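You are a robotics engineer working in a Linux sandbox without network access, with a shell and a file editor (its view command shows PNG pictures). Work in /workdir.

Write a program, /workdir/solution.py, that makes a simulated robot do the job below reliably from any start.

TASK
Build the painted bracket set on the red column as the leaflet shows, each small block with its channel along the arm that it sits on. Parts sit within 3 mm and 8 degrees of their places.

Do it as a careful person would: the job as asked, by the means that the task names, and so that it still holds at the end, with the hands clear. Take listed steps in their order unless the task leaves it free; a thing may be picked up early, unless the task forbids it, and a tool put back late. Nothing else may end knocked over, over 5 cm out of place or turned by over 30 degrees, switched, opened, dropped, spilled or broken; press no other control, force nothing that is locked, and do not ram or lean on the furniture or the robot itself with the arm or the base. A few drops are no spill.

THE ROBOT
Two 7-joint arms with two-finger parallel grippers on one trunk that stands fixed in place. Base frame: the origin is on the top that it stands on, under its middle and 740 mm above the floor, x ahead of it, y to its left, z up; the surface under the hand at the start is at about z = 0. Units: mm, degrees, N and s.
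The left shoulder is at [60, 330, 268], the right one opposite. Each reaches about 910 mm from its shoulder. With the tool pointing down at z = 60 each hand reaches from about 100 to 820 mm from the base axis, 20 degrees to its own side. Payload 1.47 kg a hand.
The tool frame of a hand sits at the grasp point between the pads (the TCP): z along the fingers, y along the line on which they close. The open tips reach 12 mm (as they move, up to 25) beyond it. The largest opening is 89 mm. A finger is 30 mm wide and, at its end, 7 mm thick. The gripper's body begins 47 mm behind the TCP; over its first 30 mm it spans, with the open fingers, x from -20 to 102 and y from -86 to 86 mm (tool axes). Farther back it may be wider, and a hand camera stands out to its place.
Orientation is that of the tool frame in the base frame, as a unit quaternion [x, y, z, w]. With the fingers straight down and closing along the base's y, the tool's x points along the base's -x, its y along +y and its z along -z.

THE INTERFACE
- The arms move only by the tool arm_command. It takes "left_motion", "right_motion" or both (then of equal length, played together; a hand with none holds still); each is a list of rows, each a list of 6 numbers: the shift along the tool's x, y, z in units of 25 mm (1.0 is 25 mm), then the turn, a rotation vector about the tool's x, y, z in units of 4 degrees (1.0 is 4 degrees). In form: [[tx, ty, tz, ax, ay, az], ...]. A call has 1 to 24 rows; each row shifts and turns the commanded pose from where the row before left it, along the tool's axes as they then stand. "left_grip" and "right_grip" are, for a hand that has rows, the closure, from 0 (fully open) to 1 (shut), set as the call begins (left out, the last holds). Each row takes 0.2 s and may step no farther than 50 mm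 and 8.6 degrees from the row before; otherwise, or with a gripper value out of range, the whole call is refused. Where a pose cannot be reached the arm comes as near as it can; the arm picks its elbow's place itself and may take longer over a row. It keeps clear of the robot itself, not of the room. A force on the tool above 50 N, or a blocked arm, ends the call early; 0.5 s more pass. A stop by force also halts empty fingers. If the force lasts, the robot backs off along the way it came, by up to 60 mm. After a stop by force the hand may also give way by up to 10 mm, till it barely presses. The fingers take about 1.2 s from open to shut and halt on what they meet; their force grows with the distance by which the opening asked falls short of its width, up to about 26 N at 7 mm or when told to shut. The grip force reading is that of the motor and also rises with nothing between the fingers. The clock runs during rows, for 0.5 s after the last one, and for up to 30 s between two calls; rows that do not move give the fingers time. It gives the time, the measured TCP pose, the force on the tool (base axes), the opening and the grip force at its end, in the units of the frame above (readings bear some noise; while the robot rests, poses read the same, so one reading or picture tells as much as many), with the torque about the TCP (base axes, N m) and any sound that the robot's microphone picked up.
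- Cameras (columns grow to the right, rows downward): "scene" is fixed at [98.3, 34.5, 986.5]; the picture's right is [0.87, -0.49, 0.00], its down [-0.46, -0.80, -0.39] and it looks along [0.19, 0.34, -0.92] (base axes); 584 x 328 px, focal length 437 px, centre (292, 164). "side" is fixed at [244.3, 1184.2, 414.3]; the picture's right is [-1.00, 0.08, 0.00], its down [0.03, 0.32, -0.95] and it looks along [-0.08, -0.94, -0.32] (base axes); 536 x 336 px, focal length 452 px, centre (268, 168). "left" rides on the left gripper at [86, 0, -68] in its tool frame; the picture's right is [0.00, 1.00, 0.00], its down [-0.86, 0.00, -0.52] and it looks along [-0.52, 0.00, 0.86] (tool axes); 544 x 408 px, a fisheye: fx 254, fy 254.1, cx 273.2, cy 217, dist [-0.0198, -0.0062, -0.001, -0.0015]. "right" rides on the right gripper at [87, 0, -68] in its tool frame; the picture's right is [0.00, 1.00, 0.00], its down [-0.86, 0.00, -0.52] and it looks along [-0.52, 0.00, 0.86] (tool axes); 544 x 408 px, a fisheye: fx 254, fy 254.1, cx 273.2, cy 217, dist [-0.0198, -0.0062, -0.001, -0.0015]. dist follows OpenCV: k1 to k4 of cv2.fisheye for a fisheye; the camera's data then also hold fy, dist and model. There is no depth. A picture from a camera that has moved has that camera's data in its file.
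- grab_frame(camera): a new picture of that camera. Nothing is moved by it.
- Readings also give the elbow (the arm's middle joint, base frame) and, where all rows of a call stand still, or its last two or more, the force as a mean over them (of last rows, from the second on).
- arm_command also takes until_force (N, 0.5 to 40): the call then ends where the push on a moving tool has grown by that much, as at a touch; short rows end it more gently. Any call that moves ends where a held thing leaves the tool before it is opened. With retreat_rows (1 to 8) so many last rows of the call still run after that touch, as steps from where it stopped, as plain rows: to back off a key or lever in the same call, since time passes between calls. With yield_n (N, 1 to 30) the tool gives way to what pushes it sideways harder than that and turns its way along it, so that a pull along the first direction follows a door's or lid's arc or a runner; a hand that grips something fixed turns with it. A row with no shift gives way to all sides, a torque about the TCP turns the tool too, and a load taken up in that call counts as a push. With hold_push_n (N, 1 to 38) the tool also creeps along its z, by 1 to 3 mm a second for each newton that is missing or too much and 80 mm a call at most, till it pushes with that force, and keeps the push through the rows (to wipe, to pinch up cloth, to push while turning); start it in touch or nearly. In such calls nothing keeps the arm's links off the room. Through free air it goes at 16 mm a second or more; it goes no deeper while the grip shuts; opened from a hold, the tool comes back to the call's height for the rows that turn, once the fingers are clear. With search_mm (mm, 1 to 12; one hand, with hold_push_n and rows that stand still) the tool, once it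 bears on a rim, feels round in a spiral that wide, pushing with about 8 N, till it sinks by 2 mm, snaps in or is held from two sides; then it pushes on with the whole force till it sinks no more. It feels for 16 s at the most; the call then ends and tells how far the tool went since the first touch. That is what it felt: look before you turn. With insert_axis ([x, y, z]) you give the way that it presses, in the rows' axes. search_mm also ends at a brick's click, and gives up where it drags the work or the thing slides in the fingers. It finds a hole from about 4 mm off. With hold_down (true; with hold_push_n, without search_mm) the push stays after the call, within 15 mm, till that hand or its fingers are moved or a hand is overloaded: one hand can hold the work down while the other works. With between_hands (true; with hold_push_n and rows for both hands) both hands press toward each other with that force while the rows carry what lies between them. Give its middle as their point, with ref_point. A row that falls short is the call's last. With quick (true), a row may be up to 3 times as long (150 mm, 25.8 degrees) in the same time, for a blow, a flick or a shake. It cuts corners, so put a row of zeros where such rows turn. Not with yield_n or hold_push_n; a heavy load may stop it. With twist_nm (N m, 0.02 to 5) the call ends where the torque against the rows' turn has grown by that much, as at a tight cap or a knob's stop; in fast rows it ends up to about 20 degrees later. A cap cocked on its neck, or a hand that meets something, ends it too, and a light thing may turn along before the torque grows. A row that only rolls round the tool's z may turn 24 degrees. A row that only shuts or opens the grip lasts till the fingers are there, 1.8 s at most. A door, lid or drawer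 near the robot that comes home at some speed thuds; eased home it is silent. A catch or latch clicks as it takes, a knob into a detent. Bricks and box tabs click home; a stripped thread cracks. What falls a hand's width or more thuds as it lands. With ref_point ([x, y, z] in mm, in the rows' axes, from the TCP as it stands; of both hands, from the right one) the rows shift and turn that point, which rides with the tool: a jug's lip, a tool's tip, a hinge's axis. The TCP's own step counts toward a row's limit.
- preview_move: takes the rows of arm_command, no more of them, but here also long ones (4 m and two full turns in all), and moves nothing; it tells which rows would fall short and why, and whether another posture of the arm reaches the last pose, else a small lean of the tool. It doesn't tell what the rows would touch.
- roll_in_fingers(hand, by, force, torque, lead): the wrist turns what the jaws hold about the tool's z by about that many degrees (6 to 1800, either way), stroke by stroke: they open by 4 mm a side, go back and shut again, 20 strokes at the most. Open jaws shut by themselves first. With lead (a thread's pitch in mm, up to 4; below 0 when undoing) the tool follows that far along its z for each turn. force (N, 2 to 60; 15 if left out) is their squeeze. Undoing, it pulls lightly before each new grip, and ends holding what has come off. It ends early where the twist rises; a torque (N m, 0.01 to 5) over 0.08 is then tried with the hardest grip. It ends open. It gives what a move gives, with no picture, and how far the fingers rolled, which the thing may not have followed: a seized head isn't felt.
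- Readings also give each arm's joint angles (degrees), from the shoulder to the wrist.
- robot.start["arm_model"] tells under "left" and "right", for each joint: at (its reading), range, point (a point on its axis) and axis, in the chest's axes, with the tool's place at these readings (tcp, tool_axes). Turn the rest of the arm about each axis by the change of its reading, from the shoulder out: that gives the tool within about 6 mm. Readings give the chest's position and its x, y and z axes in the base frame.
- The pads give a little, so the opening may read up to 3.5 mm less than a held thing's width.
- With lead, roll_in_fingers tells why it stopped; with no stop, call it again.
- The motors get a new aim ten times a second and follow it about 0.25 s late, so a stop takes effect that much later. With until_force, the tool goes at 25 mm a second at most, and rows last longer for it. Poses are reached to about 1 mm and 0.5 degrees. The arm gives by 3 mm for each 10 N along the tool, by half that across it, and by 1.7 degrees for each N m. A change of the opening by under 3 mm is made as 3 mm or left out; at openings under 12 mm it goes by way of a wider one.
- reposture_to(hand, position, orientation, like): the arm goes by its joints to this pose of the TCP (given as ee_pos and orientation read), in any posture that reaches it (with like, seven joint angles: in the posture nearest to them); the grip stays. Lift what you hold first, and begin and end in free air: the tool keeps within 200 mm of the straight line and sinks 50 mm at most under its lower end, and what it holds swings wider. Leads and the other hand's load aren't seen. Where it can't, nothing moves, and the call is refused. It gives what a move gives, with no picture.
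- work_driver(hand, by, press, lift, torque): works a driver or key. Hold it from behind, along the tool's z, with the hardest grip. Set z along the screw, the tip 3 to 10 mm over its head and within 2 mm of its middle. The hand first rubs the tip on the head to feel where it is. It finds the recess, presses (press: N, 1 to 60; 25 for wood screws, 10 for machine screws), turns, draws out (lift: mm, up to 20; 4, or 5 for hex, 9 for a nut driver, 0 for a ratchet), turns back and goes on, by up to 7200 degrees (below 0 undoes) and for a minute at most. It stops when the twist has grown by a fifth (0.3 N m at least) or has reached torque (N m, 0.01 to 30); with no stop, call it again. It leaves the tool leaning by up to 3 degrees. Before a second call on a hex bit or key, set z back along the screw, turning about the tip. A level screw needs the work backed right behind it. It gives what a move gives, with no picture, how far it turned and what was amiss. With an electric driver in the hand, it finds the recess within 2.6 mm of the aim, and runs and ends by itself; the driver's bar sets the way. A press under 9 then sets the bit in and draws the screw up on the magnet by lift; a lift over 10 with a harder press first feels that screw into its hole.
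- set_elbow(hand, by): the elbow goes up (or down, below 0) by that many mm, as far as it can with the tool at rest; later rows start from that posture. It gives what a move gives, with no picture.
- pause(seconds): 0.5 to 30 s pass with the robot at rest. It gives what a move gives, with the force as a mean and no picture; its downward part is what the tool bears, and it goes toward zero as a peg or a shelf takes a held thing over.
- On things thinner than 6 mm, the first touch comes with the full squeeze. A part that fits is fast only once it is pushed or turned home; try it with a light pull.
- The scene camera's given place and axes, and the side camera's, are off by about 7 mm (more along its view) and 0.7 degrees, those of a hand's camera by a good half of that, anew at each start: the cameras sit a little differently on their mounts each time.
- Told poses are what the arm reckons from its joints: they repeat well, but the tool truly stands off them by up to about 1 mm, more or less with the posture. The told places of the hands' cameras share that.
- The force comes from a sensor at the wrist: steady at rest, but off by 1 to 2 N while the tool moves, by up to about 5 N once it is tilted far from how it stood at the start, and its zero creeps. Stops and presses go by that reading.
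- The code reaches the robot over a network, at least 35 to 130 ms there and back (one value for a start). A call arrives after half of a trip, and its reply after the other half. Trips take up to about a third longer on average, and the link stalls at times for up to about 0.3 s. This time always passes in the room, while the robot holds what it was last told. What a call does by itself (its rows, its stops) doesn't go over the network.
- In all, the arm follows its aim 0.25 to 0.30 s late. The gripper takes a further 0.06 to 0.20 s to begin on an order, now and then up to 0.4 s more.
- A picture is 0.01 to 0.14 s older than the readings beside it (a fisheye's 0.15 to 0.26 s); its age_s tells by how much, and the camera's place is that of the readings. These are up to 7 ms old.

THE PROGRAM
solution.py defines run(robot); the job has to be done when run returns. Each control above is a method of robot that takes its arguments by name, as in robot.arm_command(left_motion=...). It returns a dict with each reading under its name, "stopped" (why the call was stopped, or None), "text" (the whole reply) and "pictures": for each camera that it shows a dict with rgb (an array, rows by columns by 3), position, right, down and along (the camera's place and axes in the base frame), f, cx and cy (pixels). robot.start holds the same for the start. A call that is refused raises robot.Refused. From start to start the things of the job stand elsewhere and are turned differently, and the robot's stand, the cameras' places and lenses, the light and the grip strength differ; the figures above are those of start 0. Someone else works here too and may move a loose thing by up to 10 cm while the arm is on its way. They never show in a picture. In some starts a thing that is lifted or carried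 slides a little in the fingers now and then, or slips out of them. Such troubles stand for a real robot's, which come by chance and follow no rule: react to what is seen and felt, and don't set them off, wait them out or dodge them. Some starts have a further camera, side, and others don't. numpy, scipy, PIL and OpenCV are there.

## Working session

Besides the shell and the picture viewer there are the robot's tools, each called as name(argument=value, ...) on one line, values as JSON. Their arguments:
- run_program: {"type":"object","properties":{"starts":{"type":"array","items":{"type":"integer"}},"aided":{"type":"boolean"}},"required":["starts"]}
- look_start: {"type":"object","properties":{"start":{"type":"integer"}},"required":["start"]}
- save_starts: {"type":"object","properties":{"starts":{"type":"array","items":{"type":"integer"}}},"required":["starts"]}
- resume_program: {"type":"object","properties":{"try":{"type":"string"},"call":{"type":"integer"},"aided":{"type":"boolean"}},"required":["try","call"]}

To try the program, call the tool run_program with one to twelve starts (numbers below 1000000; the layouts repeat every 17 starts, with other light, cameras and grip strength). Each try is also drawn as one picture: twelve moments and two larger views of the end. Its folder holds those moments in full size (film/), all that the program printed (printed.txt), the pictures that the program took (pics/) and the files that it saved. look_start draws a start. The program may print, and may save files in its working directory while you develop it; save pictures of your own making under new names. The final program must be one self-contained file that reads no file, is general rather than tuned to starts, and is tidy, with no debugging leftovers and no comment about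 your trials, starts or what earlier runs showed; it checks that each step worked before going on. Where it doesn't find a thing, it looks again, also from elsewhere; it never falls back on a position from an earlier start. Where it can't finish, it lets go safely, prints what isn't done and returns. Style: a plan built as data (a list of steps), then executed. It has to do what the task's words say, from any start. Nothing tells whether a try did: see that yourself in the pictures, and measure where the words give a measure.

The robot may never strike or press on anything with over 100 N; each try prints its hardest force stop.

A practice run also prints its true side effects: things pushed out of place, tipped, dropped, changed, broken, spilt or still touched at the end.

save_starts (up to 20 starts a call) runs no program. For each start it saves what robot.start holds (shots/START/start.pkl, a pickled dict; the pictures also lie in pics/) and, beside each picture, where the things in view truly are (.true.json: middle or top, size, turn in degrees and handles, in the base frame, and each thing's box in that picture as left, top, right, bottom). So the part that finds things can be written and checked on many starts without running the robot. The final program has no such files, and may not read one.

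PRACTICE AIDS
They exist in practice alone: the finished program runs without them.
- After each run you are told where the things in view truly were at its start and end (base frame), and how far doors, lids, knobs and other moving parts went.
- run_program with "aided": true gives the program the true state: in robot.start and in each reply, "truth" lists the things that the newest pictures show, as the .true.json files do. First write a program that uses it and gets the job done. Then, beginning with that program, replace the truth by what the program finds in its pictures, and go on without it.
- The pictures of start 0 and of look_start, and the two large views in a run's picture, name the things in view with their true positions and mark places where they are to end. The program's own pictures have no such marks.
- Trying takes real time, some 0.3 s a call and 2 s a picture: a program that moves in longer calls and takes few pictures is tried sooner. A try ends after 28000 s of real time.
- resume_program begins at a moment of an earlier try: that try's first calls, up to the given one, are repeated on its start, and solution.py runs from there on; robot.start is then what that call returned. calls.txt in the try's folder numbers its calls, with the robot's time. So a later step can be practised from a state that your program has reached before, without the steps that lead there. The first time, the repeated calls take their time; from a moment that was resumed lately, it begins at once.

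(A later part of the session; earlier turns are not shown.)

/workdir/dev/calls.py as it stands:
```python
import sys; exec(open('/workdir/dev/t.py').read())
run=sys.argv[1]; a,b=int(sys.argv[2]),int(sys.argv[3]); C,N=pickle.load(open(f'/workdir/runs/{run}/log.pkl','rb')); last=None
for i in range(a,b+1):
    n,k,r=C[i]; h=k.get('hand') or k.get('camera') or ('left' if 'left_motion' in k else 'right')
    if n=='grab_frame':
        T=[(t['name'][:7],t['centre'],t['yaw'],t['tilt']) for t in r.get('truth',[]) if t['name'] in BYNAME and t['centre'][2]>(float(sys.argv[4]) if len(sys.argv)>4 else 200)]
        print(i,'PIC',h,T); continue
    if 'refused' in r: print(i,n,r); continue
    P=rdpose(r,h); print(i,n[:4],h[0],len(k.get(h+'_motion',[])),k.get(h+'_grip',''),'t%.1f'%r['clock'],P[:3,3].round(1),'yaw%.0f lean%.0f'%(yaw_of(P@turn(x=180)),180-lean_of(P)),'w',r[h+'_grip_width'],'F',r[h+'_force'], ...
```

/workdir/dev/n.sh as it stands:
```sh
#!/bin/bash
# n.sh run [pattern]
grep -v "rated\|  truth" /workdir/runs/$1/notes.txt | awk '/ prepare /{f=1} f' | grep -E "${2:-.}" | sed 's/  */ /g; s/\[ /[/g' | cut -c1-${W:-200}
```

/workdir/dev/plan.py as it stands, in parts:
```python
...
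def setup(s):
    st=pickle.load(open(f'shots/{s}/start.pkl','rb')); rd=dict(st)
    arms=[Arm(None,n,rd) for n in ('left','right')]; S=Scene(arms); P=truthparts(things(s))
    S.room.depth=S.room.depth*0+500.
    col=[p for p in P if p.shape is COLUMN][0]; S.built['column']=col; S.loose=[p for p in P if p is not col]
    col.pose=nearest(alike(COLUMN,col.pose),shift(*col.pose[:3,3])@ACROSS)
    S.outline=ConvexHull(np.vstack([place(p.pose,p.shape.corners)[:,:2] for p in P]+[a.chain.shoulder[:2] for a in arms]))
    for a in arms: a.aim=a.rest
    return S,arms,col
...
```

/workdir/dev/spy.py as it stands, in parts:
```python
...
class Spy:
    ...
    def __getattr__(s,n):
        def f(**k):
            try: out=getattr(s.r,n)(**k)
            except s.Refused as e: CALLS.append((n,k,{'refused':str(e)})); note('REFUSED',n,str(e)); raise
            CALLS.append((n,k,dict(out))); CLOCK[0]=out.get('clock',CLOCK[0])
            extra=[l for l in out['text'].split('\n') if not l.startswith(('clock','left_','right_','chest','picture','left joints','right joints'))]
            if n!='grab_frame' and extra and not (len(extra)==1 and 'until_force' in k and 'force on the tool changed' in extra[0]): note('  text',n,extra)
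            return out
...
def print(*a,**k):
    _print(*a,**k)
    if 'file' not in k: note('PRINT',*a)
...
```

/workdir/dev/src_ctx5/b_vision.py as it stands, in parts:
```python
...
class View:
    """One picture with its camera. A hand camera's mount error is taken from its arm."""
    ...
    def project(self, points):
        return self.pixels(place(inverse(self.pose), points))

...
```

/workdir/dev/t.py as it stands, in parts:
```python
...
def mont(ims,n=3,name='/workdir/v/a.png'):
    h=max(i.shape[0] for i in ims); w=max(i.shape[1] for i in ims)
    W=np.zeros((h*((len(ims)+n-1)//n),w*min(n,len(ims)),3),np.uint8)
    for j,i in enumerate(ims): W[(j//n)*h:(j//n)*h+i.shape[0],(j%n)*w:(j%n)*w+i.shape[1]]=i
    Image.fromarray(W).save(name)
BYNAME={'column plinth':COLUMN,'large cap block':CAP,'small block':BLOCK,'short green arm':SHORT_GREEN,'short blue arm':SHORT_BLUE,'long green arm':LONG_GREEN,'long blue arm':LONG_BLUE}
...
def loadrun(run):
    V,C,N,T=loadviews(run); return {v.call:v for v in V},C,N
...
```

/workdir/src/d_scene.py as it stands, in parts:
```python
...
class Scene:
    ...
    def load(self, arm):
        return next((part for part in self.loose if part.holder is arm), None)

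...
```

run_program(starts=[3,9], aided=true)

```text
start 3: the program ran to its end; ended at 3719 s after 2464 calls; force stops 1, the hardest at 67 N; side effects: dougong long blue on the floor; picture: runs/022_start3/film.png
truly, at the start (base frame, mm): column plinth middle [408.0, -78.0, 69.0], turned -168.0 degrees; large cap block middle [254.0, 19.0, 18.0], turned 57.0 degrees; short green arm middle [164.0, 179.0, 17.0], turned 106.0 degrees; short blue arm middle [418.0, 179.0, 17.0], turned 73.0 degrees; small block middle [155.0, 69.0, 11.0], turned -111.0 degrees; small block middle [304.0, -340.0, 11.0], turned -169.0 degrees; small block middle [262.0, -82.0, 11.0], turned 110.0 degrees; small block middle [245.0, -173.0, 11.0], turned -59.0 degrees; long green arm middle [271.0, 210.0, 23.0], turned 74.0 degrees; long blue arm middle [353.0, 203.0, 23.0], turned -89.0 degrees; small block middle [203.0, -73.0, 11.0], turned 39.0 degrees; small block middle [339.0, -247.0, 11.0], turned 64.0 degrees; small block middle [107.0, -11.0, 11.0], turned 145.0 degrees; small block middle [444.0, -235.0, 11.0], turned 19.0 degrees; leaflet middle [612.0, 1.0, 133.0], turned -90.0 degrees; marble slab middle [338.0, -485.0, 89.0], turned -90.0 degrees
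truly, at the end (base frame, mm): column plinth middle [408.0, -78.0, 69.0], turned -168.0 degrees; large cap block middle [329.0, 55.0, 18.0], turned -143.0 degrees; short green arm middle [294.0, 152.0, 9.0], turned 47.0 degrees; short blue arm middle [418.0, 179.0, 17.0], turned 73.0 degrees; small block middle [-31.0, 135.0, 11.0], turned 125.0 degrees; small block middle [304.0, -340.0, 11.0], turned -169.0 degrees; small block middle [284.0, -172.0, 11.0], turned -157.0 degrees; small block middle [245.0, -173.0, 11.0], turned -59.0 degrees; long green arm middle [270.0, 210.0, 23.0], turned 69.0 degrees; long blue arm middle [136.0, 822.0, -717.0], turned -109.0 degrees; small block middle [203.0, -73.0, 11.0], turned 39.0 degrees; small block middle [339.0, -247.0, 11.0], turned 64.0 degrees; small block middle [107.0, -11.0, 11.0], turned 145.0 degrees; small block middle [444.0, -235.0, 11.0], turned 19.0 degrees; carved bracket middle [244.0, -545.0, 46.0], turned -180.0 degrees; carved bracket middle [244.0, -505.0, 46.0], turned -180.0 degrees
exp there is no free place for the long blue arm
exp setback there is no free place for the long blue arm
exp setback there is no free place for the long blue arm
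exp setback there is no free place for the long blue arm
exp setback there is no free place for the long blue arm
exp setback the small block is no longer in its place
calls 2465 pictures 348 cpu 673

start 9: the program ran to its end; ended at 1042 s after 712 calls; force stops 0; side effects: none; picture: runs/022_start9/film.png
truly, at the start (base frame, mm): column plinth middle [317.0, -26.0, 69.0], turned -90.0 degrees; large cap block middle [452.0, -105.0, 18.0], turned -4.0 degrees; short green arm middle [212.0, 180.0, 17.0], turned -82.0 degrees; short blue arm middle [451.0, 81.0, 17.0], turned 69.0 degrees; small block middle [421.0, -25.0, 11.0], turned 149.0 degrees; small block middle [571.0, -242.0, 11.0], turned -132.0 degrees; small block middle [198.0, -181.0, 11.0], turned 53.0 degrees; small block middle [159.0, -62.0, 11.0], turned 120.0 degrees; long green arm middle [301.0, 197.0, 23.0], turned -87.0 degrees; long blue arm middle [361.0, 176.0, 23.0], turned -98.0 degrees; small block middle [500.0, -250.0, 11.0], turned 66.0 degrees; small block middle [422.0, -234.0, 11.0], turned -135.0 degrees; small block middle [343.0, -194.0, 11.0], turned 45.0 degrees; small block middle [266.0, -329.0, 11.0], turned 145.0 degrees; leaflet middle [606.0, 32.0, 133.0], turned -90.0 degrees; marble slab middle [338.0, -485.0, 89.0], turned -90.0 degrees
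truly, at the end (base frame, mm): column plinth middle [317.0, -26.0, 69.0], turned -90.0 degrees; large cap block middle [452.0, -105.0, 18.0], turned -4.0 degrees; short green arm middle [218.0, 42.0, 9.0], turned -114.0 degrees; short blue arm middle [451.0, 81.0, 17.0], turned 69.0 degrees; small block middle [421.0, -25.0, 11.0], turned 149.0 degrees; small block middle [571.0, -242.0, 11.0], turned -132.0 degrees; small block middle [198.0, -181.0, 11.0], turned 53.0 degrees; small block middle [159.0, -62.0, 11.0], turned 120.0 degrees; long green arm middle [301.0, 197.0, 23.0], turned -87.0 degrees; long blue arm middle [361.0, 176.0, 23.0], turned -98.0 degrees; small block middle [500.0, -250.0, 11.0], turned 66.0 degrees; small block middle [422.0, -234.0, 11.0], turned -135.0 degrees; small block middle [343.0, -194.0, 11.0], turned 45.0 degrees; small block middle [266.0, -329.0, 11.0], turned 145.0 degrees; carved bracket middle [244.0, -545.0, 46.0], turned -180.0 degrees; carved bracket middle [244.0, -505.0, 46.0], turned -180.0 degrees
exp setback the column is not in sight
exp setback the column is not in sight
exp setback the column is not in sight
exp setback the column is not in sight
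exp the right arm has no clear way
exp setback the column is not in sight
exp setback the column is not in sight
exp setback the column is not in sight
exp setback the column is not in sight
exp the right arm has no clear way
exp setback the column is not in sight
exp setback the column is not in sight
exp setback the column is not in sight
exp setback the column is not in sight
exp the right arm has no clear way
exp setback the column is not in sight
exp setback the column is not in sight
exp setback the column is not in sight
exp setback the column is not in sight
exp the right arm has no clear way
calls 713 pictures 95 cpu 143
```

```bash
cd /workdir; W=260 dev/n.sh 022_start3 | grep -v "confirm" | head -90
```

```text
[129 t174] prepare [0.91 0.89 0.88 0.85 0.94 0.94 0.92 0.89 0.91 0.87 0.88 0.88 0.76 0.93] [[3.94 -1.18 0.1 0.41 -0.12 0.12] [-1.01 1.36 -3.38 -0.12 -0.32 -0.28]] 13 18
[148 t214] gripped 18.00 [-0.67 0.38 -0.2 0.04 -0.02 -0.06]
[156 t225] text arm_command [heard: thud]
[156 t225] #### DROP short green arm 234.16 [376. 175.7 278.4]
[205 t288] column 0.88 [0.55 -0.08 0.14 -0.01 -0.01 0.05]
[229 t322] lump green [292.85 151.37 32.82] 123.00 3 0.57 [short green arm [293.38 152.14 26.73] 86.11 14.74 False]
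[229 t322] true near short green arm [294.00 152.00 9.00] 47.00 90
[330 t457] lump green [292.3 150.66 24.58] 81.00 3 0.59 [short green arm [290.26 151.23 15.34] 0.01 -0.91 True]
[330 t457] true near short green arm [294.00 152.00 9.00] 47.00 90
[430 t592] lump green [292.74 152.01 23.63] 87.00 3 0.60 [short green arm [290.88 151.43 15.98] 0.01 -0.28 True]
[430 t592] true near short green arm [294.00 152.00 9.00] 47.00 90
[430 t592] UNKNOWN short green arm [294.00 152.00 9.00] 47.00 90 [0.00 18.00]
[430 t592] #### STATE [short green arm] []
[443 t612] gripped 30.00 [-0.23 -0.18 -0.37 0.1 -0.12 -0.01]
[451 t644] text arm_command [heard: thud]
[451 t644] #### DROP small block 149.70 [325. -102. 178.]
[496 t702] column 0.86 [0.01 -0.03 -0.03 -0. -0.01 0.04]
[514 t730] lump gold [410.25 -78.68 128.64] 165.00 3 0.51 [small block [409.23 -78.12 131.96] 95.29 109.94 False]
[514 t730] true near column plinth [408.00 -78.00 69.00] -168.00 0
[537 t768] lump gold [649.13 59.49 226.67] 237.00 3 0.28 [small block [649.68 59.15 224.98] 91.51 209.45 False]
[537 t768] true near column plinth [408.00 -78.00 69.00] -168.00 0
[555 t796] lump green [630.73 4.42 201. ] 213.00 3 0.12 [short green arm [632.07 -7.93 194.75] 167.65 172.22 False]
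[555 t796] true near column plinth [408.00 -78.00 69.00] -168.00 0
[573 t821] lump gold [624.09 87.5 174.15] 213.00 3 0.48 [small block [619.57 87.46 173.51] 89.03 157.74 False]
[573 t821] true near short blue arm [418.00 179.00 17.00] 73.00 0
[591 t850] lump gold [624.48 2.75 182.43] 195.00 3 0.22 [small block [624.39 1.66 181.52] 97.03 164.97 False]
[591 t850] true near column plinth [408.00 -78.00 69.00] -168.00 0
[614 t887] lump gold [287.86 -170.23 26.23] 75.00 3 0.97 [small block [285.3 -172.66 11.17] 0.00 0.67 True]
[614 t887] true near small block [284.00 -172.00 11.00] -157.00 0
[632 t917] lump green [565.63 -87.68 86.5 ] 99.00 3 0.21 [short green arm [563.74 -87.54 85.36] 71.26 25.59 False]
[632 t917] true near column plinth [408.00 -78.00 69.00] -168.00 0
[655 t950] lump green [298.42 144.57 31.33] 99.00 3 0.40 [short green arm [297.51 146.67 25.12] 93.25 2.67 False]
[655 t950] true near short green arm [294.00 152.00 9.00] 47.00 90
[756 t1090] lump green [295.33 146.87 30.69] 105.00 3 0.49 [short green arm [295.66 148.89 27.54] 128.40 0.08 False]
[756 t1090] true near short green arm [294.00 152.00 9.00] 47.00 90
[856 t1224] lump green [293.85 152.27 21.88] 81.00 3 0.61 [short green arm [292.04 153.3 16.83] 0.01 0.57 True]
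[856 t1224] true near short green arm [294.00 152.00 9.00] 47.00 90
[856 t1224] UNKNOWN short green arm [294.00 152.00 9.00] 47.00 90 [0.00 18.00]
[856 t1224] #### STATE [] []
[866 t1238] gripped 18.00 [0.24 -0.12 0.27 0.04 0.24 -0.03]
[868 t1241] PRINT exp there is no free place for the long blue arm
[870 t1245] PRINT exp setback there is no free place for the long blue arm
[872 t1248] PRINT exp setback there is no free place for the long blue arm
[874 t1251] PRINT exp setback there is no free place for the long blue arm
[876 t1254] PRINT exp setback there is no free place for the long blue arm
[894 t1285] gripped 30.00 [-0.1 0.08 0.74 0.08 0.03 -0.23]
[902 t1326] text arm_command [heard: thud]
[902 t1326] #### DROP small block 267.40 [248.8 34.6 296.1]
[941 t1374] column 0.90 [0.06 0.09 0.46 -0.01 -0. -0.04]
[964 t1415] lump gold [647.33 57.59 227.35] 237.00 3 0.30 [small block [650.31 58.45 226.93] 79.21 211.44 False]
[964 t1415] true near long blue arm [563.00 67.00 382.00] -95.00 0
[982 t1445] lump gold [622.92 86.69 174.37] 213.00 3 0.46 [small block [624.05 83.6 166.78] 132.02 147.26 False]
[982 t1445] true near long blue arm [539.00 94.00 357.00] -93.00 0
[1005 t1483] lump gold [409.04 -79.01 129.43] 147.00 3 0.56 [small block [407.75 -77.48 134.93] 137.40 112.89 False]
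[1005 t1483] true near column plinth [408.00 -78.00 69.00] -168.00 0
[1029 t1523] lump gold [625.38 3.02 180.9 ] 195.00 3 0.26 [small block [627.76 2.28 180.95] 88.19 164.97 False]
[1029 t1523] true near long blue arm [542.00 21.00 389.00] -100.00 0
[1052 t1563] lump gold [579.99 -25.5 112.85] 129.00 3 0.33 [small block [583.86 -23.89 103.11] 100.48 80.44 False]
[1052 t1563] true near column plinth [408.00 -78.00 69.00] -168.00 0
[1070 t1593] lump gold [350.38 -510.41 13.09] 39.00 3 0.15 [small block [346.11 -510.81 16.07] 90.09 0.58 False]
[1070 t1593] true near small block [304.00 -340.00 11.00] -169.00 0
[1176 t1738] lump gold [-167.12 47.82 248.6 ] 255.00 3 0.03 [small block [-166.56 49.47 245.67] 90.08 230.23 False]
[1176 t1738] true near long blue arm [-137.00 127.00 349.00] 161.00 0
[1178 t1746] REFUSED reposture_to it found no way there; nothing moved
[1190 t1760] lump gold [645.18 57.92 229. ] 237.00 2 0.29 [small block [648.21 59.04 224.47] 92.89 202.89 False]
[1190 t1760] true near long blue arm [562.00 68.00 381.00] -95.00 0
[1213 t1797] lump gold [402.35 -72.78 95.34] 153.00 3 0.00 [small block [403.31 -71.49 94.9 ] 52.22 76.29 False]
[1213 t1797] true near column plinth [408.00 -78.00 69.00] -168.00 0
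[1236 t1831] lump gold [616.62 81.46 179.82] 195.00 3 0.46 [small block [615.66 82.9 179.51] 95.72 157.49 False]
[1236 t1831] true near long blue arm [533.00 90.00 389.00] -94.00 0
[1258 t1868] lump gold [577.68 -25.04 116.54] 129.00 3 0.30 [small block [577.57 -25.16 116.65] 95.40 100.20 False]
[1258 t1868] true near column plinth [408.00 -78.00 69.00] -168.00 0
[1276 t1897] lump gold [281.36 -457.42 37.21] 123.00 3 0.28 [small block [280.77 -457.9 40.2 ] 48.10 23.14 False]
[1276 t1897] true near small block [304.00 -340.00 11.00] -169.00 0
[1294 t1926] lump gold [346.25 -555.79 9.43] 21.00 3 0.34 [small block [342.25 -555.38 22.37] 159.19 6.67 False]
[1294 t1926] true near small block [304.00 -340.00 11.00] -169.00 0
[1376 t2031] lump gold [-154.32 50.69 251.73] 255.00 0 0.27 [small block [-155.28 54.45 253.38] 133.25 233.77 False]
[1376 t2031] true near small block [-31.00 135.00 11.00] 125.00 0
[1398 t2074] lump gold [645.18 57.92 229. ] 237.00 3 0.30 [small block [648.46 58.75 224.87] 79.42 209.34 False]
[1398 t2074] true near long blue arm [561.00 68.00 381.00] -95.00 0
[1421 t2110] lump gold [400.8 -81.52 87.58] 153.00 3 0.00 [small block [403.23 -83.12 87.19] 132.96 65.00 False]
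[1421 t2110] true near column plinth [408.00 -78.00 69.00] -168.00 0
[1444 t2141] lump gold [616.75 81.25 179.3 ] 195.00 3 0.46 [small block [615.7 81.61 183.07] 95.62 161.02 False]
[1444 t2141] true near long blue arm [533.00 90.00 389.00] -94.00 1
[1466 t2176] lump gold [579.53 -25.5 113.77] 123.00 3 0.30 [small block [580.07 -26.61 108.77] 90.80 92.99 False]
[1466 t2176] true near column plinth [408.00 -78.00 69.00] -168.00 0
[1484 t2205] lump gold [312.07 -386.61 80.79] 117.00 3 0.28 [small block [315.98 -390.7 82.06] 46.16 63.67 False]
[1484 t2205] true near small block [304.00 -340.00 11.00] -169.00 0
[1502 t2234] lump gold [273.76 -439.51 27.54] 81.00 3 0.31 [small block [277.1 -438.34 32.43] 137.04 10.77 False]
[1502 t2234] true near small block [304.00 -340.00 11.00] -169.00 0
```

```bash
cd /workdir; W=260 dev/n.sh 022_start9 | grep -v "confirm" | head -40
```

```text
[212 t316] prepare [0.93 0.9 0.91 0.92 0.94 0.92 0.95 0.89 0.89 0.89 0.89 0.89 0.82 0.92] [[0.74 -4.66 2.58 -0.19 -0.1 -0.5 ] [2.61 -0.56 -0.51 -0.13 0.28 0.42]] 13 30
[231 t357] gripped 17.90 [0.71 0.51 -0.57 -0.01 -0.01 0.01]
[239 t372] text arm_command [heard: thud]
[239 t372] #### DROP short green arm 197.85 [216.7 82.6 238.9]
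[242 t377] column 0.00 [0. 0. 0. 0. 0. 0.]
[242 t377] column 0.00 [0. 0. 0. 0. 0. 0.]
[242 t377] PRINT exp setback the column is not in sight
[244 t380] column 0.00 [0. 0. 0. 0. 0. 0.]
[244 t380] column 0.00 [0. 0. 0. 0. 0. 0.]
[244 t380] PRINT exp setback the column is not in sight
[246 t383] column 0.00 [0. 0. 0. 0. 0. 0.]
[246 t383] column 0.00 [0. 0. 0. 0. 0. 0.]
[246 t383] PRINT exp setback the column is not in sight
[248 t386] column 0.00 [0. 0. 0. 0. 0. 0.]
[248 t386] column 0.00 [0. 0. 0. 0. 0. 0.]
[248 t386] PRINT exp setback the column is not in sight
[249 t388] PRINT exp the right arm has no clear way
[251 t390] column 0.00 [0. 0. 0. 0. 0. 0.]
[251 t390] column 0.00 [0. 0. 0. 0. 0. 0.]
[251 t390] PRINT exp setback the column is not in sight
[253 t393] column 0.00 [0. 0. 0. 0. 0. 0.]
[253 t393] column 0.00 [0. 0. 0. 0. 0. 0.]
[253 t393] PRINT exp setback the column is not in sight
[255 t396] column 0.00 [0. 0. 0. 0. 0. 0.]
[255 t396] column 0.00 [0. 0. 0. 0. 0. 0.]
[255 t396] PRINT exp setback the column is not in sight
[257 t398] column 0.00 [0. 0. 0. 0. 0. 0.]
[257 t398] column 0.00 [0. 0. 0. 0. 0. 0.]
[257 t398] PRINT exp setback the column is not in sight
[258 t401] PRINT exp the right arm has no clear way
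[261 t405] column 0.00 [0. 0. 0. 0. 0. 0.]
[261 t405] column 0.00 [0. 0. 0. 0. 0. 0.]
[261 t405] PRINT exp setback the column is not in sight
[264 t408] column 0.00 [0. 0. 0. 0. 0. 0.]
[264 t408] column 0.00 [0. 0. 0. 0. 0. 0.]
[264 t408] PRINT exp setback the column is not in sight
[267 t412] column 0.00 [0. 0. 0. 0. 0. 0.]
[267 t412] column 0.00 [0. 0. 0. 0. 0. 0.]
[267 t412] PRINT exp setback the column is not in sight
[270 t416] column 0.00 [0. 0. 0. 0. 0. 0.]
```

```bash
cd /workdir; W=330 dev/n.sh 022_start3 "text|PRINT|####|REFUSED|=====|UNKNOWN" | tail -22; python3 dev/calls.py 022_start9 228 244
```

```text
[2444 t3690] text reposture_to [stops so far: 1, the hardest at 67 N]
[2445 t3691] text arm_command [stops so far: 1, the hardest at 67 N]
[2446 t3692] text arm_command [stops so far: 1, the hardest at 67 N]
[2448 t3693] text arm_command [stops so far: 1, the hardest at 67 N]
[2449 t3695] text reposture_to [stops so far: 1, the hardest at 67 N]
[2450 t3697] text reposture_to [stops so far: 1, the hardest at 67 N]
[2451 t3698] text arm_command [stops so far: 1, the hardest at 67 N]
[2452 t3699] text arm_command [stops so far: 1, the hardest at 67 N]
[2454 t3700] text arm_command [stops so far: 1, the hardest at 67 N]
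[2455 t3702] text reposture_to [stops so far: 1, the hardest at 67 N]
[2456 t3703] text reposture_to [stops so far: 1, the hardest at 67 N]
[2457 t3704] text arm_command [stops so far: 1, the hardest at 67 N]
[2458 t3705] text arm_command [stops so far: 1, the hardest at 67 N]
[2459 t3705] UNKNOWN short green arm [294.00 152.00 9.00] 47.00 90 [0.00 18.00]
[2459 t3705] UNKNOWN small block [-31.00 135.00 11.00] 125.00 0 [0.00 21.00]
[2459 t3705] UNKNOWN long blue arm [136.00 822.00 -717.00] -109.00 0 [-740.00 -695.00]
[2459 t3705] #### STATE [long blue arm small block] []
[2460 t3714] text arm_command [stops so far: 1, the hardest at 67 N]
[2461 t3715] text arm_command [stops so far: 1, the hardest at 67 N]
[2462 t3716] text reposture_to [stops so far: 1, the hardest at 67 N]
[2463 t3718] text reposture_to [stops so far: 1, the hardest at 67 N]
[2464 t3719] text arm_command [stops so far: 1, the hardest at 67 N]
228 PIC right []
229 arm_ r 1  t353.6 [215.8 152.7  71. ] yaw-82 lean0 w 37.5 F [0.4, 0.2, 0.2] 
230 arm_ r 7  t355.7 [215.1 152.5  41.3] yaw-82 lean0 w 37.5 F [0.4, 0.3, -0.1] 
231 arm_ r 1 1.0 t357.1 [216.3 152.9  41.3] yaw-82 lean0 w 17.9 F [0.5, 0.2, 0.2] 
232 arm_ r 2  t358.2 [215.9 153.   49.2] yaw-82 lean0 w 17.9 F [0.4, 0.1, -0.4] 
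233 arm_ r 3  t359.4 [215.  153.1  86.3] yaw-82 lean0 w 17.9 F [0.5, 0.2, -0.6] 
234 arm_ r 4  t361.3 [215.7 152.4 239.6] yaw-82 lean0 w 17.9 F [0.4, 0.2, -0.4] 
235 repo r 0  t365.1 [182.   74.7 239. ] yaw71 lean0 w 17.9 F [0.4, 0.2, -0.5] 
236 repo r 0  t368.9 [189.7 130.2 239.1] yaw-135 lean0 w 17.9 F [0.3, -0.1, -0.3] 
237 arm_ r 1  t369.7 [189.9 130.4 239.6] yaw-135 lean0 w 17.9 F [0.4, 0.0, -0.3] 
238 arm_ r 2  t370.8 [200.2 111.5 239.8] yaw-135 lean14 w 17.9 F [0.5, 0.0, -0.7] 
239 arm_ r 3 0.0 t372.3 [216.7  82.6 238.9] yaw-135 lean35 w 88.8 F [0.7, 0.3, -0.2] 
240 arm_ r 1 1.0 t374.3 [216.4  82.6 239.1] yaw-135 lean35 w 0.0 F [0.4, 0.2, -0.1] 
241 arm_ r 1 0.5730337078651686 t375.8 [216.3  82.6 239.1] yaw-135 lean35 w 38.1 F [0.4, 0.2, -0.1] 
242 arm_ r 3  t377.0 [228.9  70.6 264.2] yaw-135 lean35 w 38.1 F [0.3, 0.2, -0.1] 
243 arm_ r 1 0.5719101123595505 t378.7 [228.9  70.6 263.8] yaw-135 lean35 w 38.1 F [0.4, 0.3, -0.1] 
244 arm_ r 3  t380.0 [241.5  57.8 288.8] yaw-135 lean35 w 38.1 F [0.2, 0.3, -0.1] 
```

```bash
cd /workdir; sed -i "s/if not l.startswith(('clock',/if not l.startswith(('stops so far','clock',/" dev/spy.py; grep -n "67 N" runs/022_start3/notes.txt | head -2 | cut -c1-400; W=230 dev/n.sh 022_start3 "PRINT|####|REFUSED|=====|thud|gripped" | tail -22
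```

```text
312:[1961 t2958]   text arm_command [stops so far: 1, the hardest at 67 N stopped in row 2 (right hand): the force on the tool passed its limit at 67 N (the readings are from after the stop); the commanded pose is now the measured one]
313:[1962 t2959]   text arm_command [stops so far: 1, the hardest at 67 N]
[451 t644] #### DROP small block 149.70 [325. -102. 178.]
[856 t1224] #### STATE [] []
[866 t1238] gripped 18.00 [0.24 -0.12 0.27 0.04 0.24 -0.03]
[868 t1241] PRINT exp there is no free place for the long blue arm
[870 t1245] PRINT exp setback there is no free place for the long blue arm
[872 t1248] PRINT exp setback there is no free place for the long blue arm
[874 t1251] PRINT exp setback there is no free place for the long blue arm
[876 t1254] PRINT exp setback there is no free place for the long blue arm
[894 t1285] gripped 30.00 [-0.1 0.08 0.74 0.08 0.03 -0.23]
[902 t1326] text arm_command [heard: thud]
[902 t1326] #### DROP small block 267.40 [248.8 34.6 296.1]
[1178 t1746] REFUSED reposture_to it found no way there; nothing moved
[1520 t2264] #### STATE [small block] [long blue arm]
[1521 t2274] text arm_command [heard: thud, thud]
[1541 t2301] gripped 56.00 [-0.27 -0.51 0.14 -0.08 -0.07 0.1 ]
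[1549 t2313] text arm_command [heard: thud]
[1549 t2313] #### DROP cap block 253.95 [249.8 -44.7 285.8]
[1699 t2553] ===== rescue small block left 8.70 [415.04 -81.72 121.66] 53.75 0.00 [551. -49.43 148.37 7.06 8.39 -41.04]
[1712 t2577] PRINT exp setback the small block is no longer in its place
[1833 t2748] REFUSED reposture_to it found no way there; nothing moved
[2010 t3035] REFUSED reposture_to it found no way there; nothing moved
[2459 t3705] #### STATE [long blue arm small block] []
```

View /workdir/runs/022_start3/film.png

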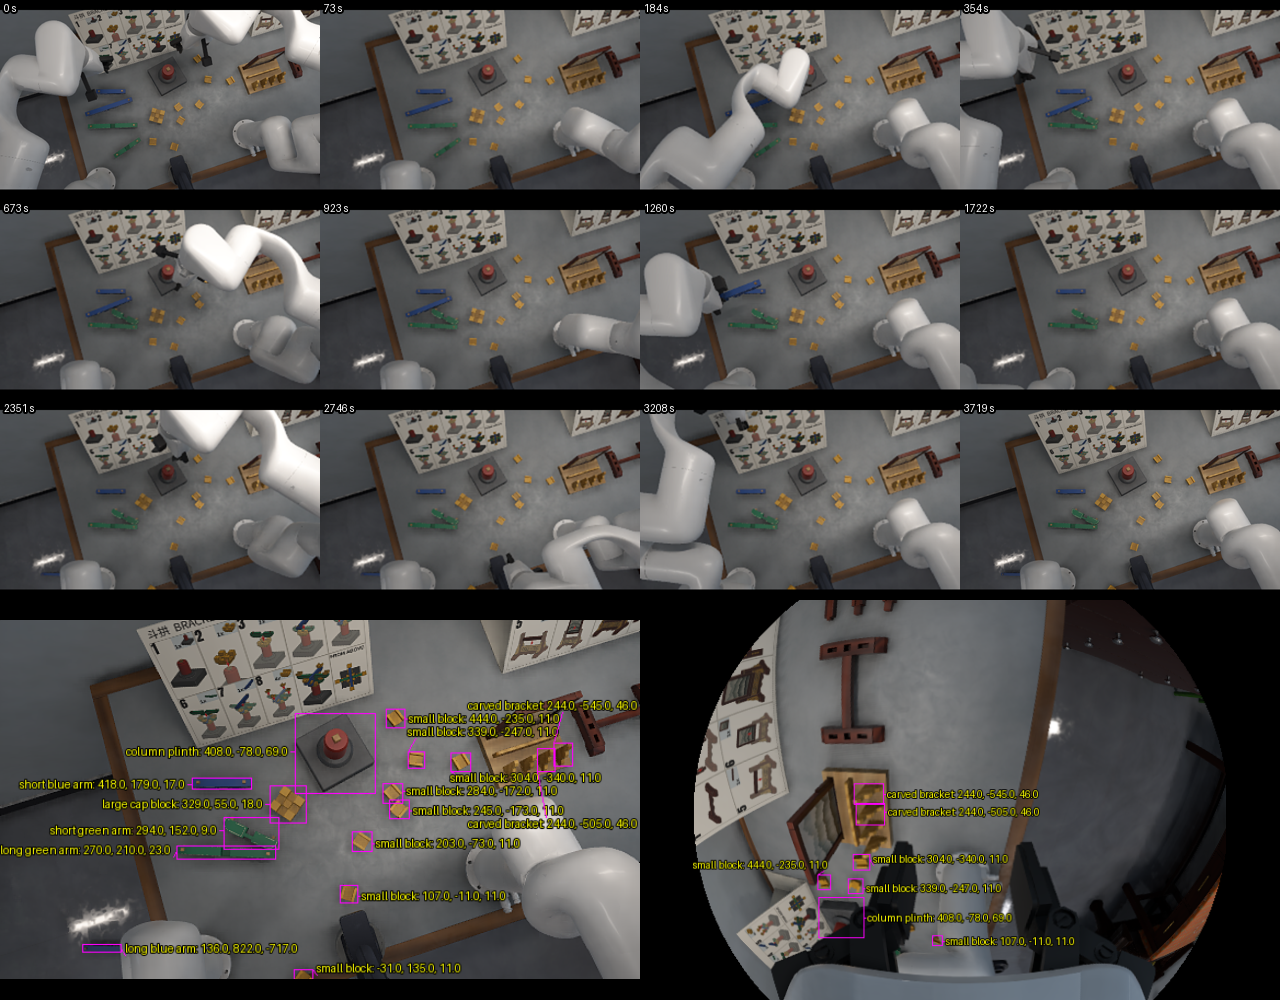

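```bash
cd /workdir; python3 dev/calls.py 022_start3 1950 1968; W=230 dev/n.sh 022_start3 "lump" | awk -F'[][ ]' '$2>1880 && $2<2000'
```

```text
1950 arm_ r 1  t2936.3 [562.7 -63.1 388.5] yaw138 lean0 w 50.0 F [-0.8, 1.0, -2.0] 
1951 PIC right []
1952 arm_ r 1  t2943.7 [554.7 -68.  388.6] yaw138 lean0 w 50.0 F [-0.4, 1.3, -1.8] 
1953 repo r 0  t2946.7 [ 593.6 -159.6  388.5] yaw17 lean0 w 50.0 F [-0.3, 1.3, -2.0] 
1954 repo r 0  t2949.6 [ 615.5 -257.8  389. ] yaw-103 lean0 w 50.0 F [-0.6, 1.4, -1.6] 
1955 arm_ r 3  t2950.9 [ 655.4 -253.3  341. ] yaw-103 lean0 w 50.0 F [-0.8, 1.3, -1.8] 
1956 arm_ r 1  t2951.7 [ 655.2 -253.2  340.8] yaw-103 lean0 w 50.0 F [-0.6, 1.3, -1.7] 
1957 PIC right []
1958 arm_ r 2  t2953.0 [ 615.1 -257.5  340.5] yaw-103 lean0 w 50.0 F [-0.3, 1.3, -1.6] 
1959 repo r 0  t2954.9 [ 615.5 -258.3  340.8] yaw-48 lean0 w 50.0 F [-0.4, 1.2, -1.6] 
1960 repo r 0  t2956.8 [ 615.3 -258.3  341.3] yaw7 lean0 w 50.0 F [-0.4, 1.3, -1.7] 
1961 arm_ r 2  t2958.2 [ 646.9 -252.4  331.9] yaw7 lean4 w 50.0 F [-0.4, 0.8, -3.6] stopped in row 2 (right hand): the force on the tool passed 
1962 arm_ r 1  t2959.1 [ 646.1 -253.1  344.4] yaw7 lean3 w 50.0 F [-0.6, 1.0, -1.7] 
1963 repo r 0  t2961.0 [ 630.8 -255.   341.5] yaw62 lean2 w 50.0 F [0.1, 1.4, -1.6] 
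1964 repo r 0  t2962.8 [ 615.2 -258.   340.7] yaw117 lean0 w 50.0 F [-0.2, 1.3, -1.7] 
1965 arm_ r 2  t2963.9 [ 655.2 -252.6  341.6] yaw117 lean0 w 50.0 F [-0.2, 1.0, -1.5] 
1966 arm_ r 1  t2964.7 [ 654.8 -252.9  340.9] yaw117 lean0 w 50.0 F [0.0, 1.2, -1.8] 
1967 PIC right []
1968 arm_ r 2  t2972.0 [ 615.  -258.   349.8] yaw117 lean0 w 50.0 F [-0.5, 1.5, -1.6] 
[1897 t2849] lump gold [581.31 -24.64 111.4 ] 135.00 3 0.33 [small block [583.04 -26.41 110.03] 82.55 94.84 False]
[1915 t2881] lump blue [566.46 -82.02 93.75] 111.00 3 0.11 [long blue arm [564.76 -83.35 95.17] 114.25 -3.94 False]
[1933 t2908] lump gold [559.35 -93.82 79.24] 105.00 3 0.28 [small block [564.81 -93.95 82.94] 94.97 66.74 False]
[1933 t2908] lump gold [-79.27 249. 172.46] 255.00 0 0.00 None
[1951 t2936] lump gold [563.21 -63.14 86.5 ] 99.00 3 0.26 [small block [567.17 -63.25 79.6 ] 101.77 56.79 False]
[1967 t2965] lump gold [780.6 -236.42 114.89] 171.00 2 0.06 [small block [779.91 -231.11 110.68] 133.44 88.13 False]
[1989 t3000] lump blue [562.71 83. 78.71] 117.00 3 0.09 [long blue arm [559.96 80.52 81.61] 61.47 -1.61 False]
```

```bash
cd /workdir; python3 - <<'EOF'
exec(open('/workdir/dev/t.py').read())
V,C,N=loadrun('022_start3')
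seen={}
for n,k,r in C:
    for t in r.get('truth') or []:
        if t['name'] not in BYNAME: seen[t['name'],round(t['centre'][1]/30)]={k:v for k,v in t.items() if k in('centre','size','yaw','foot_top_z')}
for k,v in seen.items(): print(k,v)
mont([np.clip(V[c].rgb*1.4,0,255).astype(np.uint8)[::-1,::-1] for c in (1957,1967)]+[np.array(Image.open('shots/3/pics/000_side.png').convert('RGB'))] if glob.glob('shots/3/pics/000_side.png') else [np.clip(V[c].rgb*1.4,0,255).astype(np.uint8)[::-1,::-1] for c in (1957,1967)]+[np.array(Image.open('start0/pics/000_side.png').convert('RGB'))],2)
EOF
```

```text
('leaflet', 0) {'centre': [612.0, 1.0, 133.0], 'size': [420.0, 193.0, 265.0], 'yaw': -90.0, 'foot_top_z': [0.0, 265.0]}
('marble slab', -16) {'centre': [338.0, -485.0, 89.0], 'size': [147.0, 14.0, 165.0], 'yaw': -90.0, 'foot_top_z': [6.0, 171.0]}
('carved bracket', -17) {'centre': [244.0, -505.0, 46.0], 'size': [36.0, 8.0, 77.0], 'yaw': -180.0, 'foot_top_z': [7.0, 84.0]}
('carved bracket', -18) {'centre': [244.0, -545.0, 46.0], 'size': [36.0, 8.0, 77.0], 'yaw': -180.0, 'foot_top_z': [7.0, 84.0]}
('screen stand', -24) {'centre': [288.0, -720.0, 14.0], 'size': [184.0, 128.0, 28.0], 'yaw': -90.0, 'foot_top_z': [0.0, 28.0]}
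('carved panel', -16) {'centre': [292.0, -485.0, 25.0], 'size': [147.0, 8.0, 38.0], 'yaw': -90.0, 'foot_top_z': [6.0, 44.0]}
('leaflet', -24) {'centre': [567.0, -720.0, 133.0], 'size': [420.0, 193.0, 265.0], 'yaw': -90.0, 'foot_top_z': [0.0, 265.0]}
('carved bracket', -14) {'centre': [244.0, -425.0, 46.0], 'size': [36.0, 8.0, 77.0], 'yaw': -180.0, 'foot_top_z': [7.0, 84.0]}
('carved bracket', -16) {'centre': [244.0, -465.0, 46.0], 'size': [36.0, 8.0, 77.0], 'yaw': -180.0, 'foot_top_z': [7.0, 84.0]}
```

View /workdir/v/a.png

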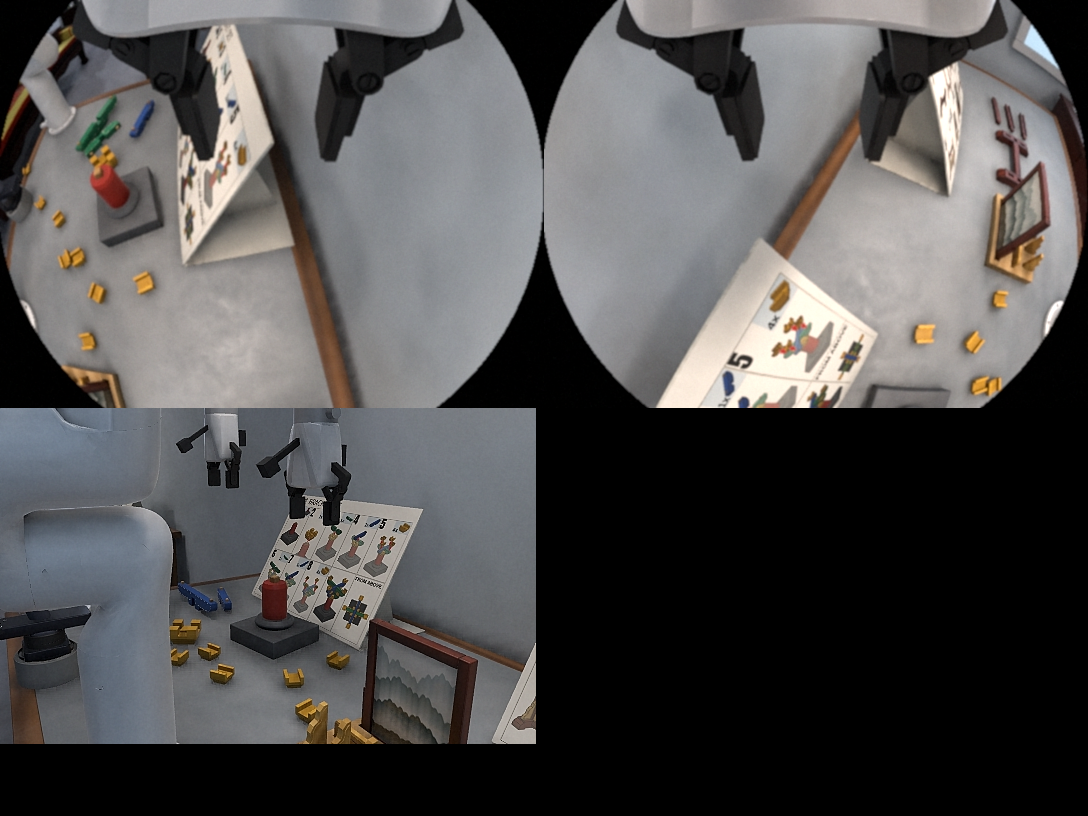

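```bash
cd /workdir; cat > /tmp/w1.py <<'EOF'
exec(open('/workdir/dev/t.py').read())
import json
ims=[]
for s in range(17):
    st=pickle.load(open(f'shots/{s}/start.pkl','rb')); v=View(st['pictures']['scene'])
    xs=np.arange(-200,900,4.); ys=np.arange(-1000,800,4.)
    P=np.dstack([*np.meshgrid(xs,ys,indexing='ij'),np.zeros((len(xs),len(ys)))]); px=v.project(P).astype(np.float32)
    im=cv2.remap(v.rgb,px[...,0],px[...,1],cv2.INTER_LINEAR)[::-1,::-1]
    im=np.clip(im*1.5,0,255).astype(np.uint8).copy()
    for x in (0,700,750): im[int((900-x)/4),::3]=(255,0,255)
    cv2.putText(im,str(s),(5,20),0,.7,(255,255,0),2); ims.append(im[:,40:400])
    T=json.load(open(f'shots/{s}/pics/000_scene.true.json')); T=T if isinstance(T,list) else T['things']
    print(s,[(t['name'][:6],t['centre'][:2],t['yaw']) for t in T if t['name'] in('leaflet','marble slab')],'max part x',max(t['centre'][0] for t in T if t['name'] in BYNAME))
mont(ims,4)
EOF
python3 /tmp/w1.py
```

```text
0 [('marble', [338.0, -85.0], -90.0)] max part x 469.0
1 [('marble', [338.0, 15.0], -90.0), ('leafle', [625.0, 519.0], -90.0)] max part x 474.0
2 [('leafle', [607.0, 104.0], -91.0)] max part x 511.0
3 [('leafle', [612.0, 1.0], -90.0), ('marble', [338.0, -485.0], -90.0)] max part x 444.0
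4 [('leafle', [613.0, 27.0], -91.0), ('marble', [338.0, -385.0], -90.0)] max part x 480.0
5 [('leafle', [576.0, 171.0], -95.0), ('marble', [338.0, -285.0], -90.0)] max part x 504.0
6 [('leafle', [620.0, -71.0], -91.0)] max part x 554.0
7 [('marble', [338.0, 15.0], -90.0), ('leafle', [567.0, -220.0], -90.0)] max part x 505.0
8 [('leafle', [602.0, 0.0], -90.0)] max part x 502.0
9 [('leafle', [606.0, 32.0], -90.0), ('marble', [338.0, -485.0], -90.0)] max part x 571.0
10 [('leafle', [626.0, -23.0], -90.0), ('marble', [338.0, -485.0], -90.0)] max part x 484.0
11 [('marble', [338.0, -85.0], -90.0)] max part x 466.0
12 [('leafle', [605.0, 46.0], -91.0), ('marble', [338.0, -485.0], -90.0)] max part x 570.0
13 [('leafle', [602.0, 0.0], -90.0), ('marble', [338.0, -485.0], -90.0)] max part x 472.0
14 [('leafle', [609.0, 206.0], -88.0), ('marble', [338.0, -285.0], -90.0)] max part x 492.0
15 [('marble', [338.0, -85.0], -90.0)] max part x 474.0
16 [('leafle', [582.0, 285.0], -92.0), ('marble', [338.0, -135.0], -90.0)] max part x 451.0
```

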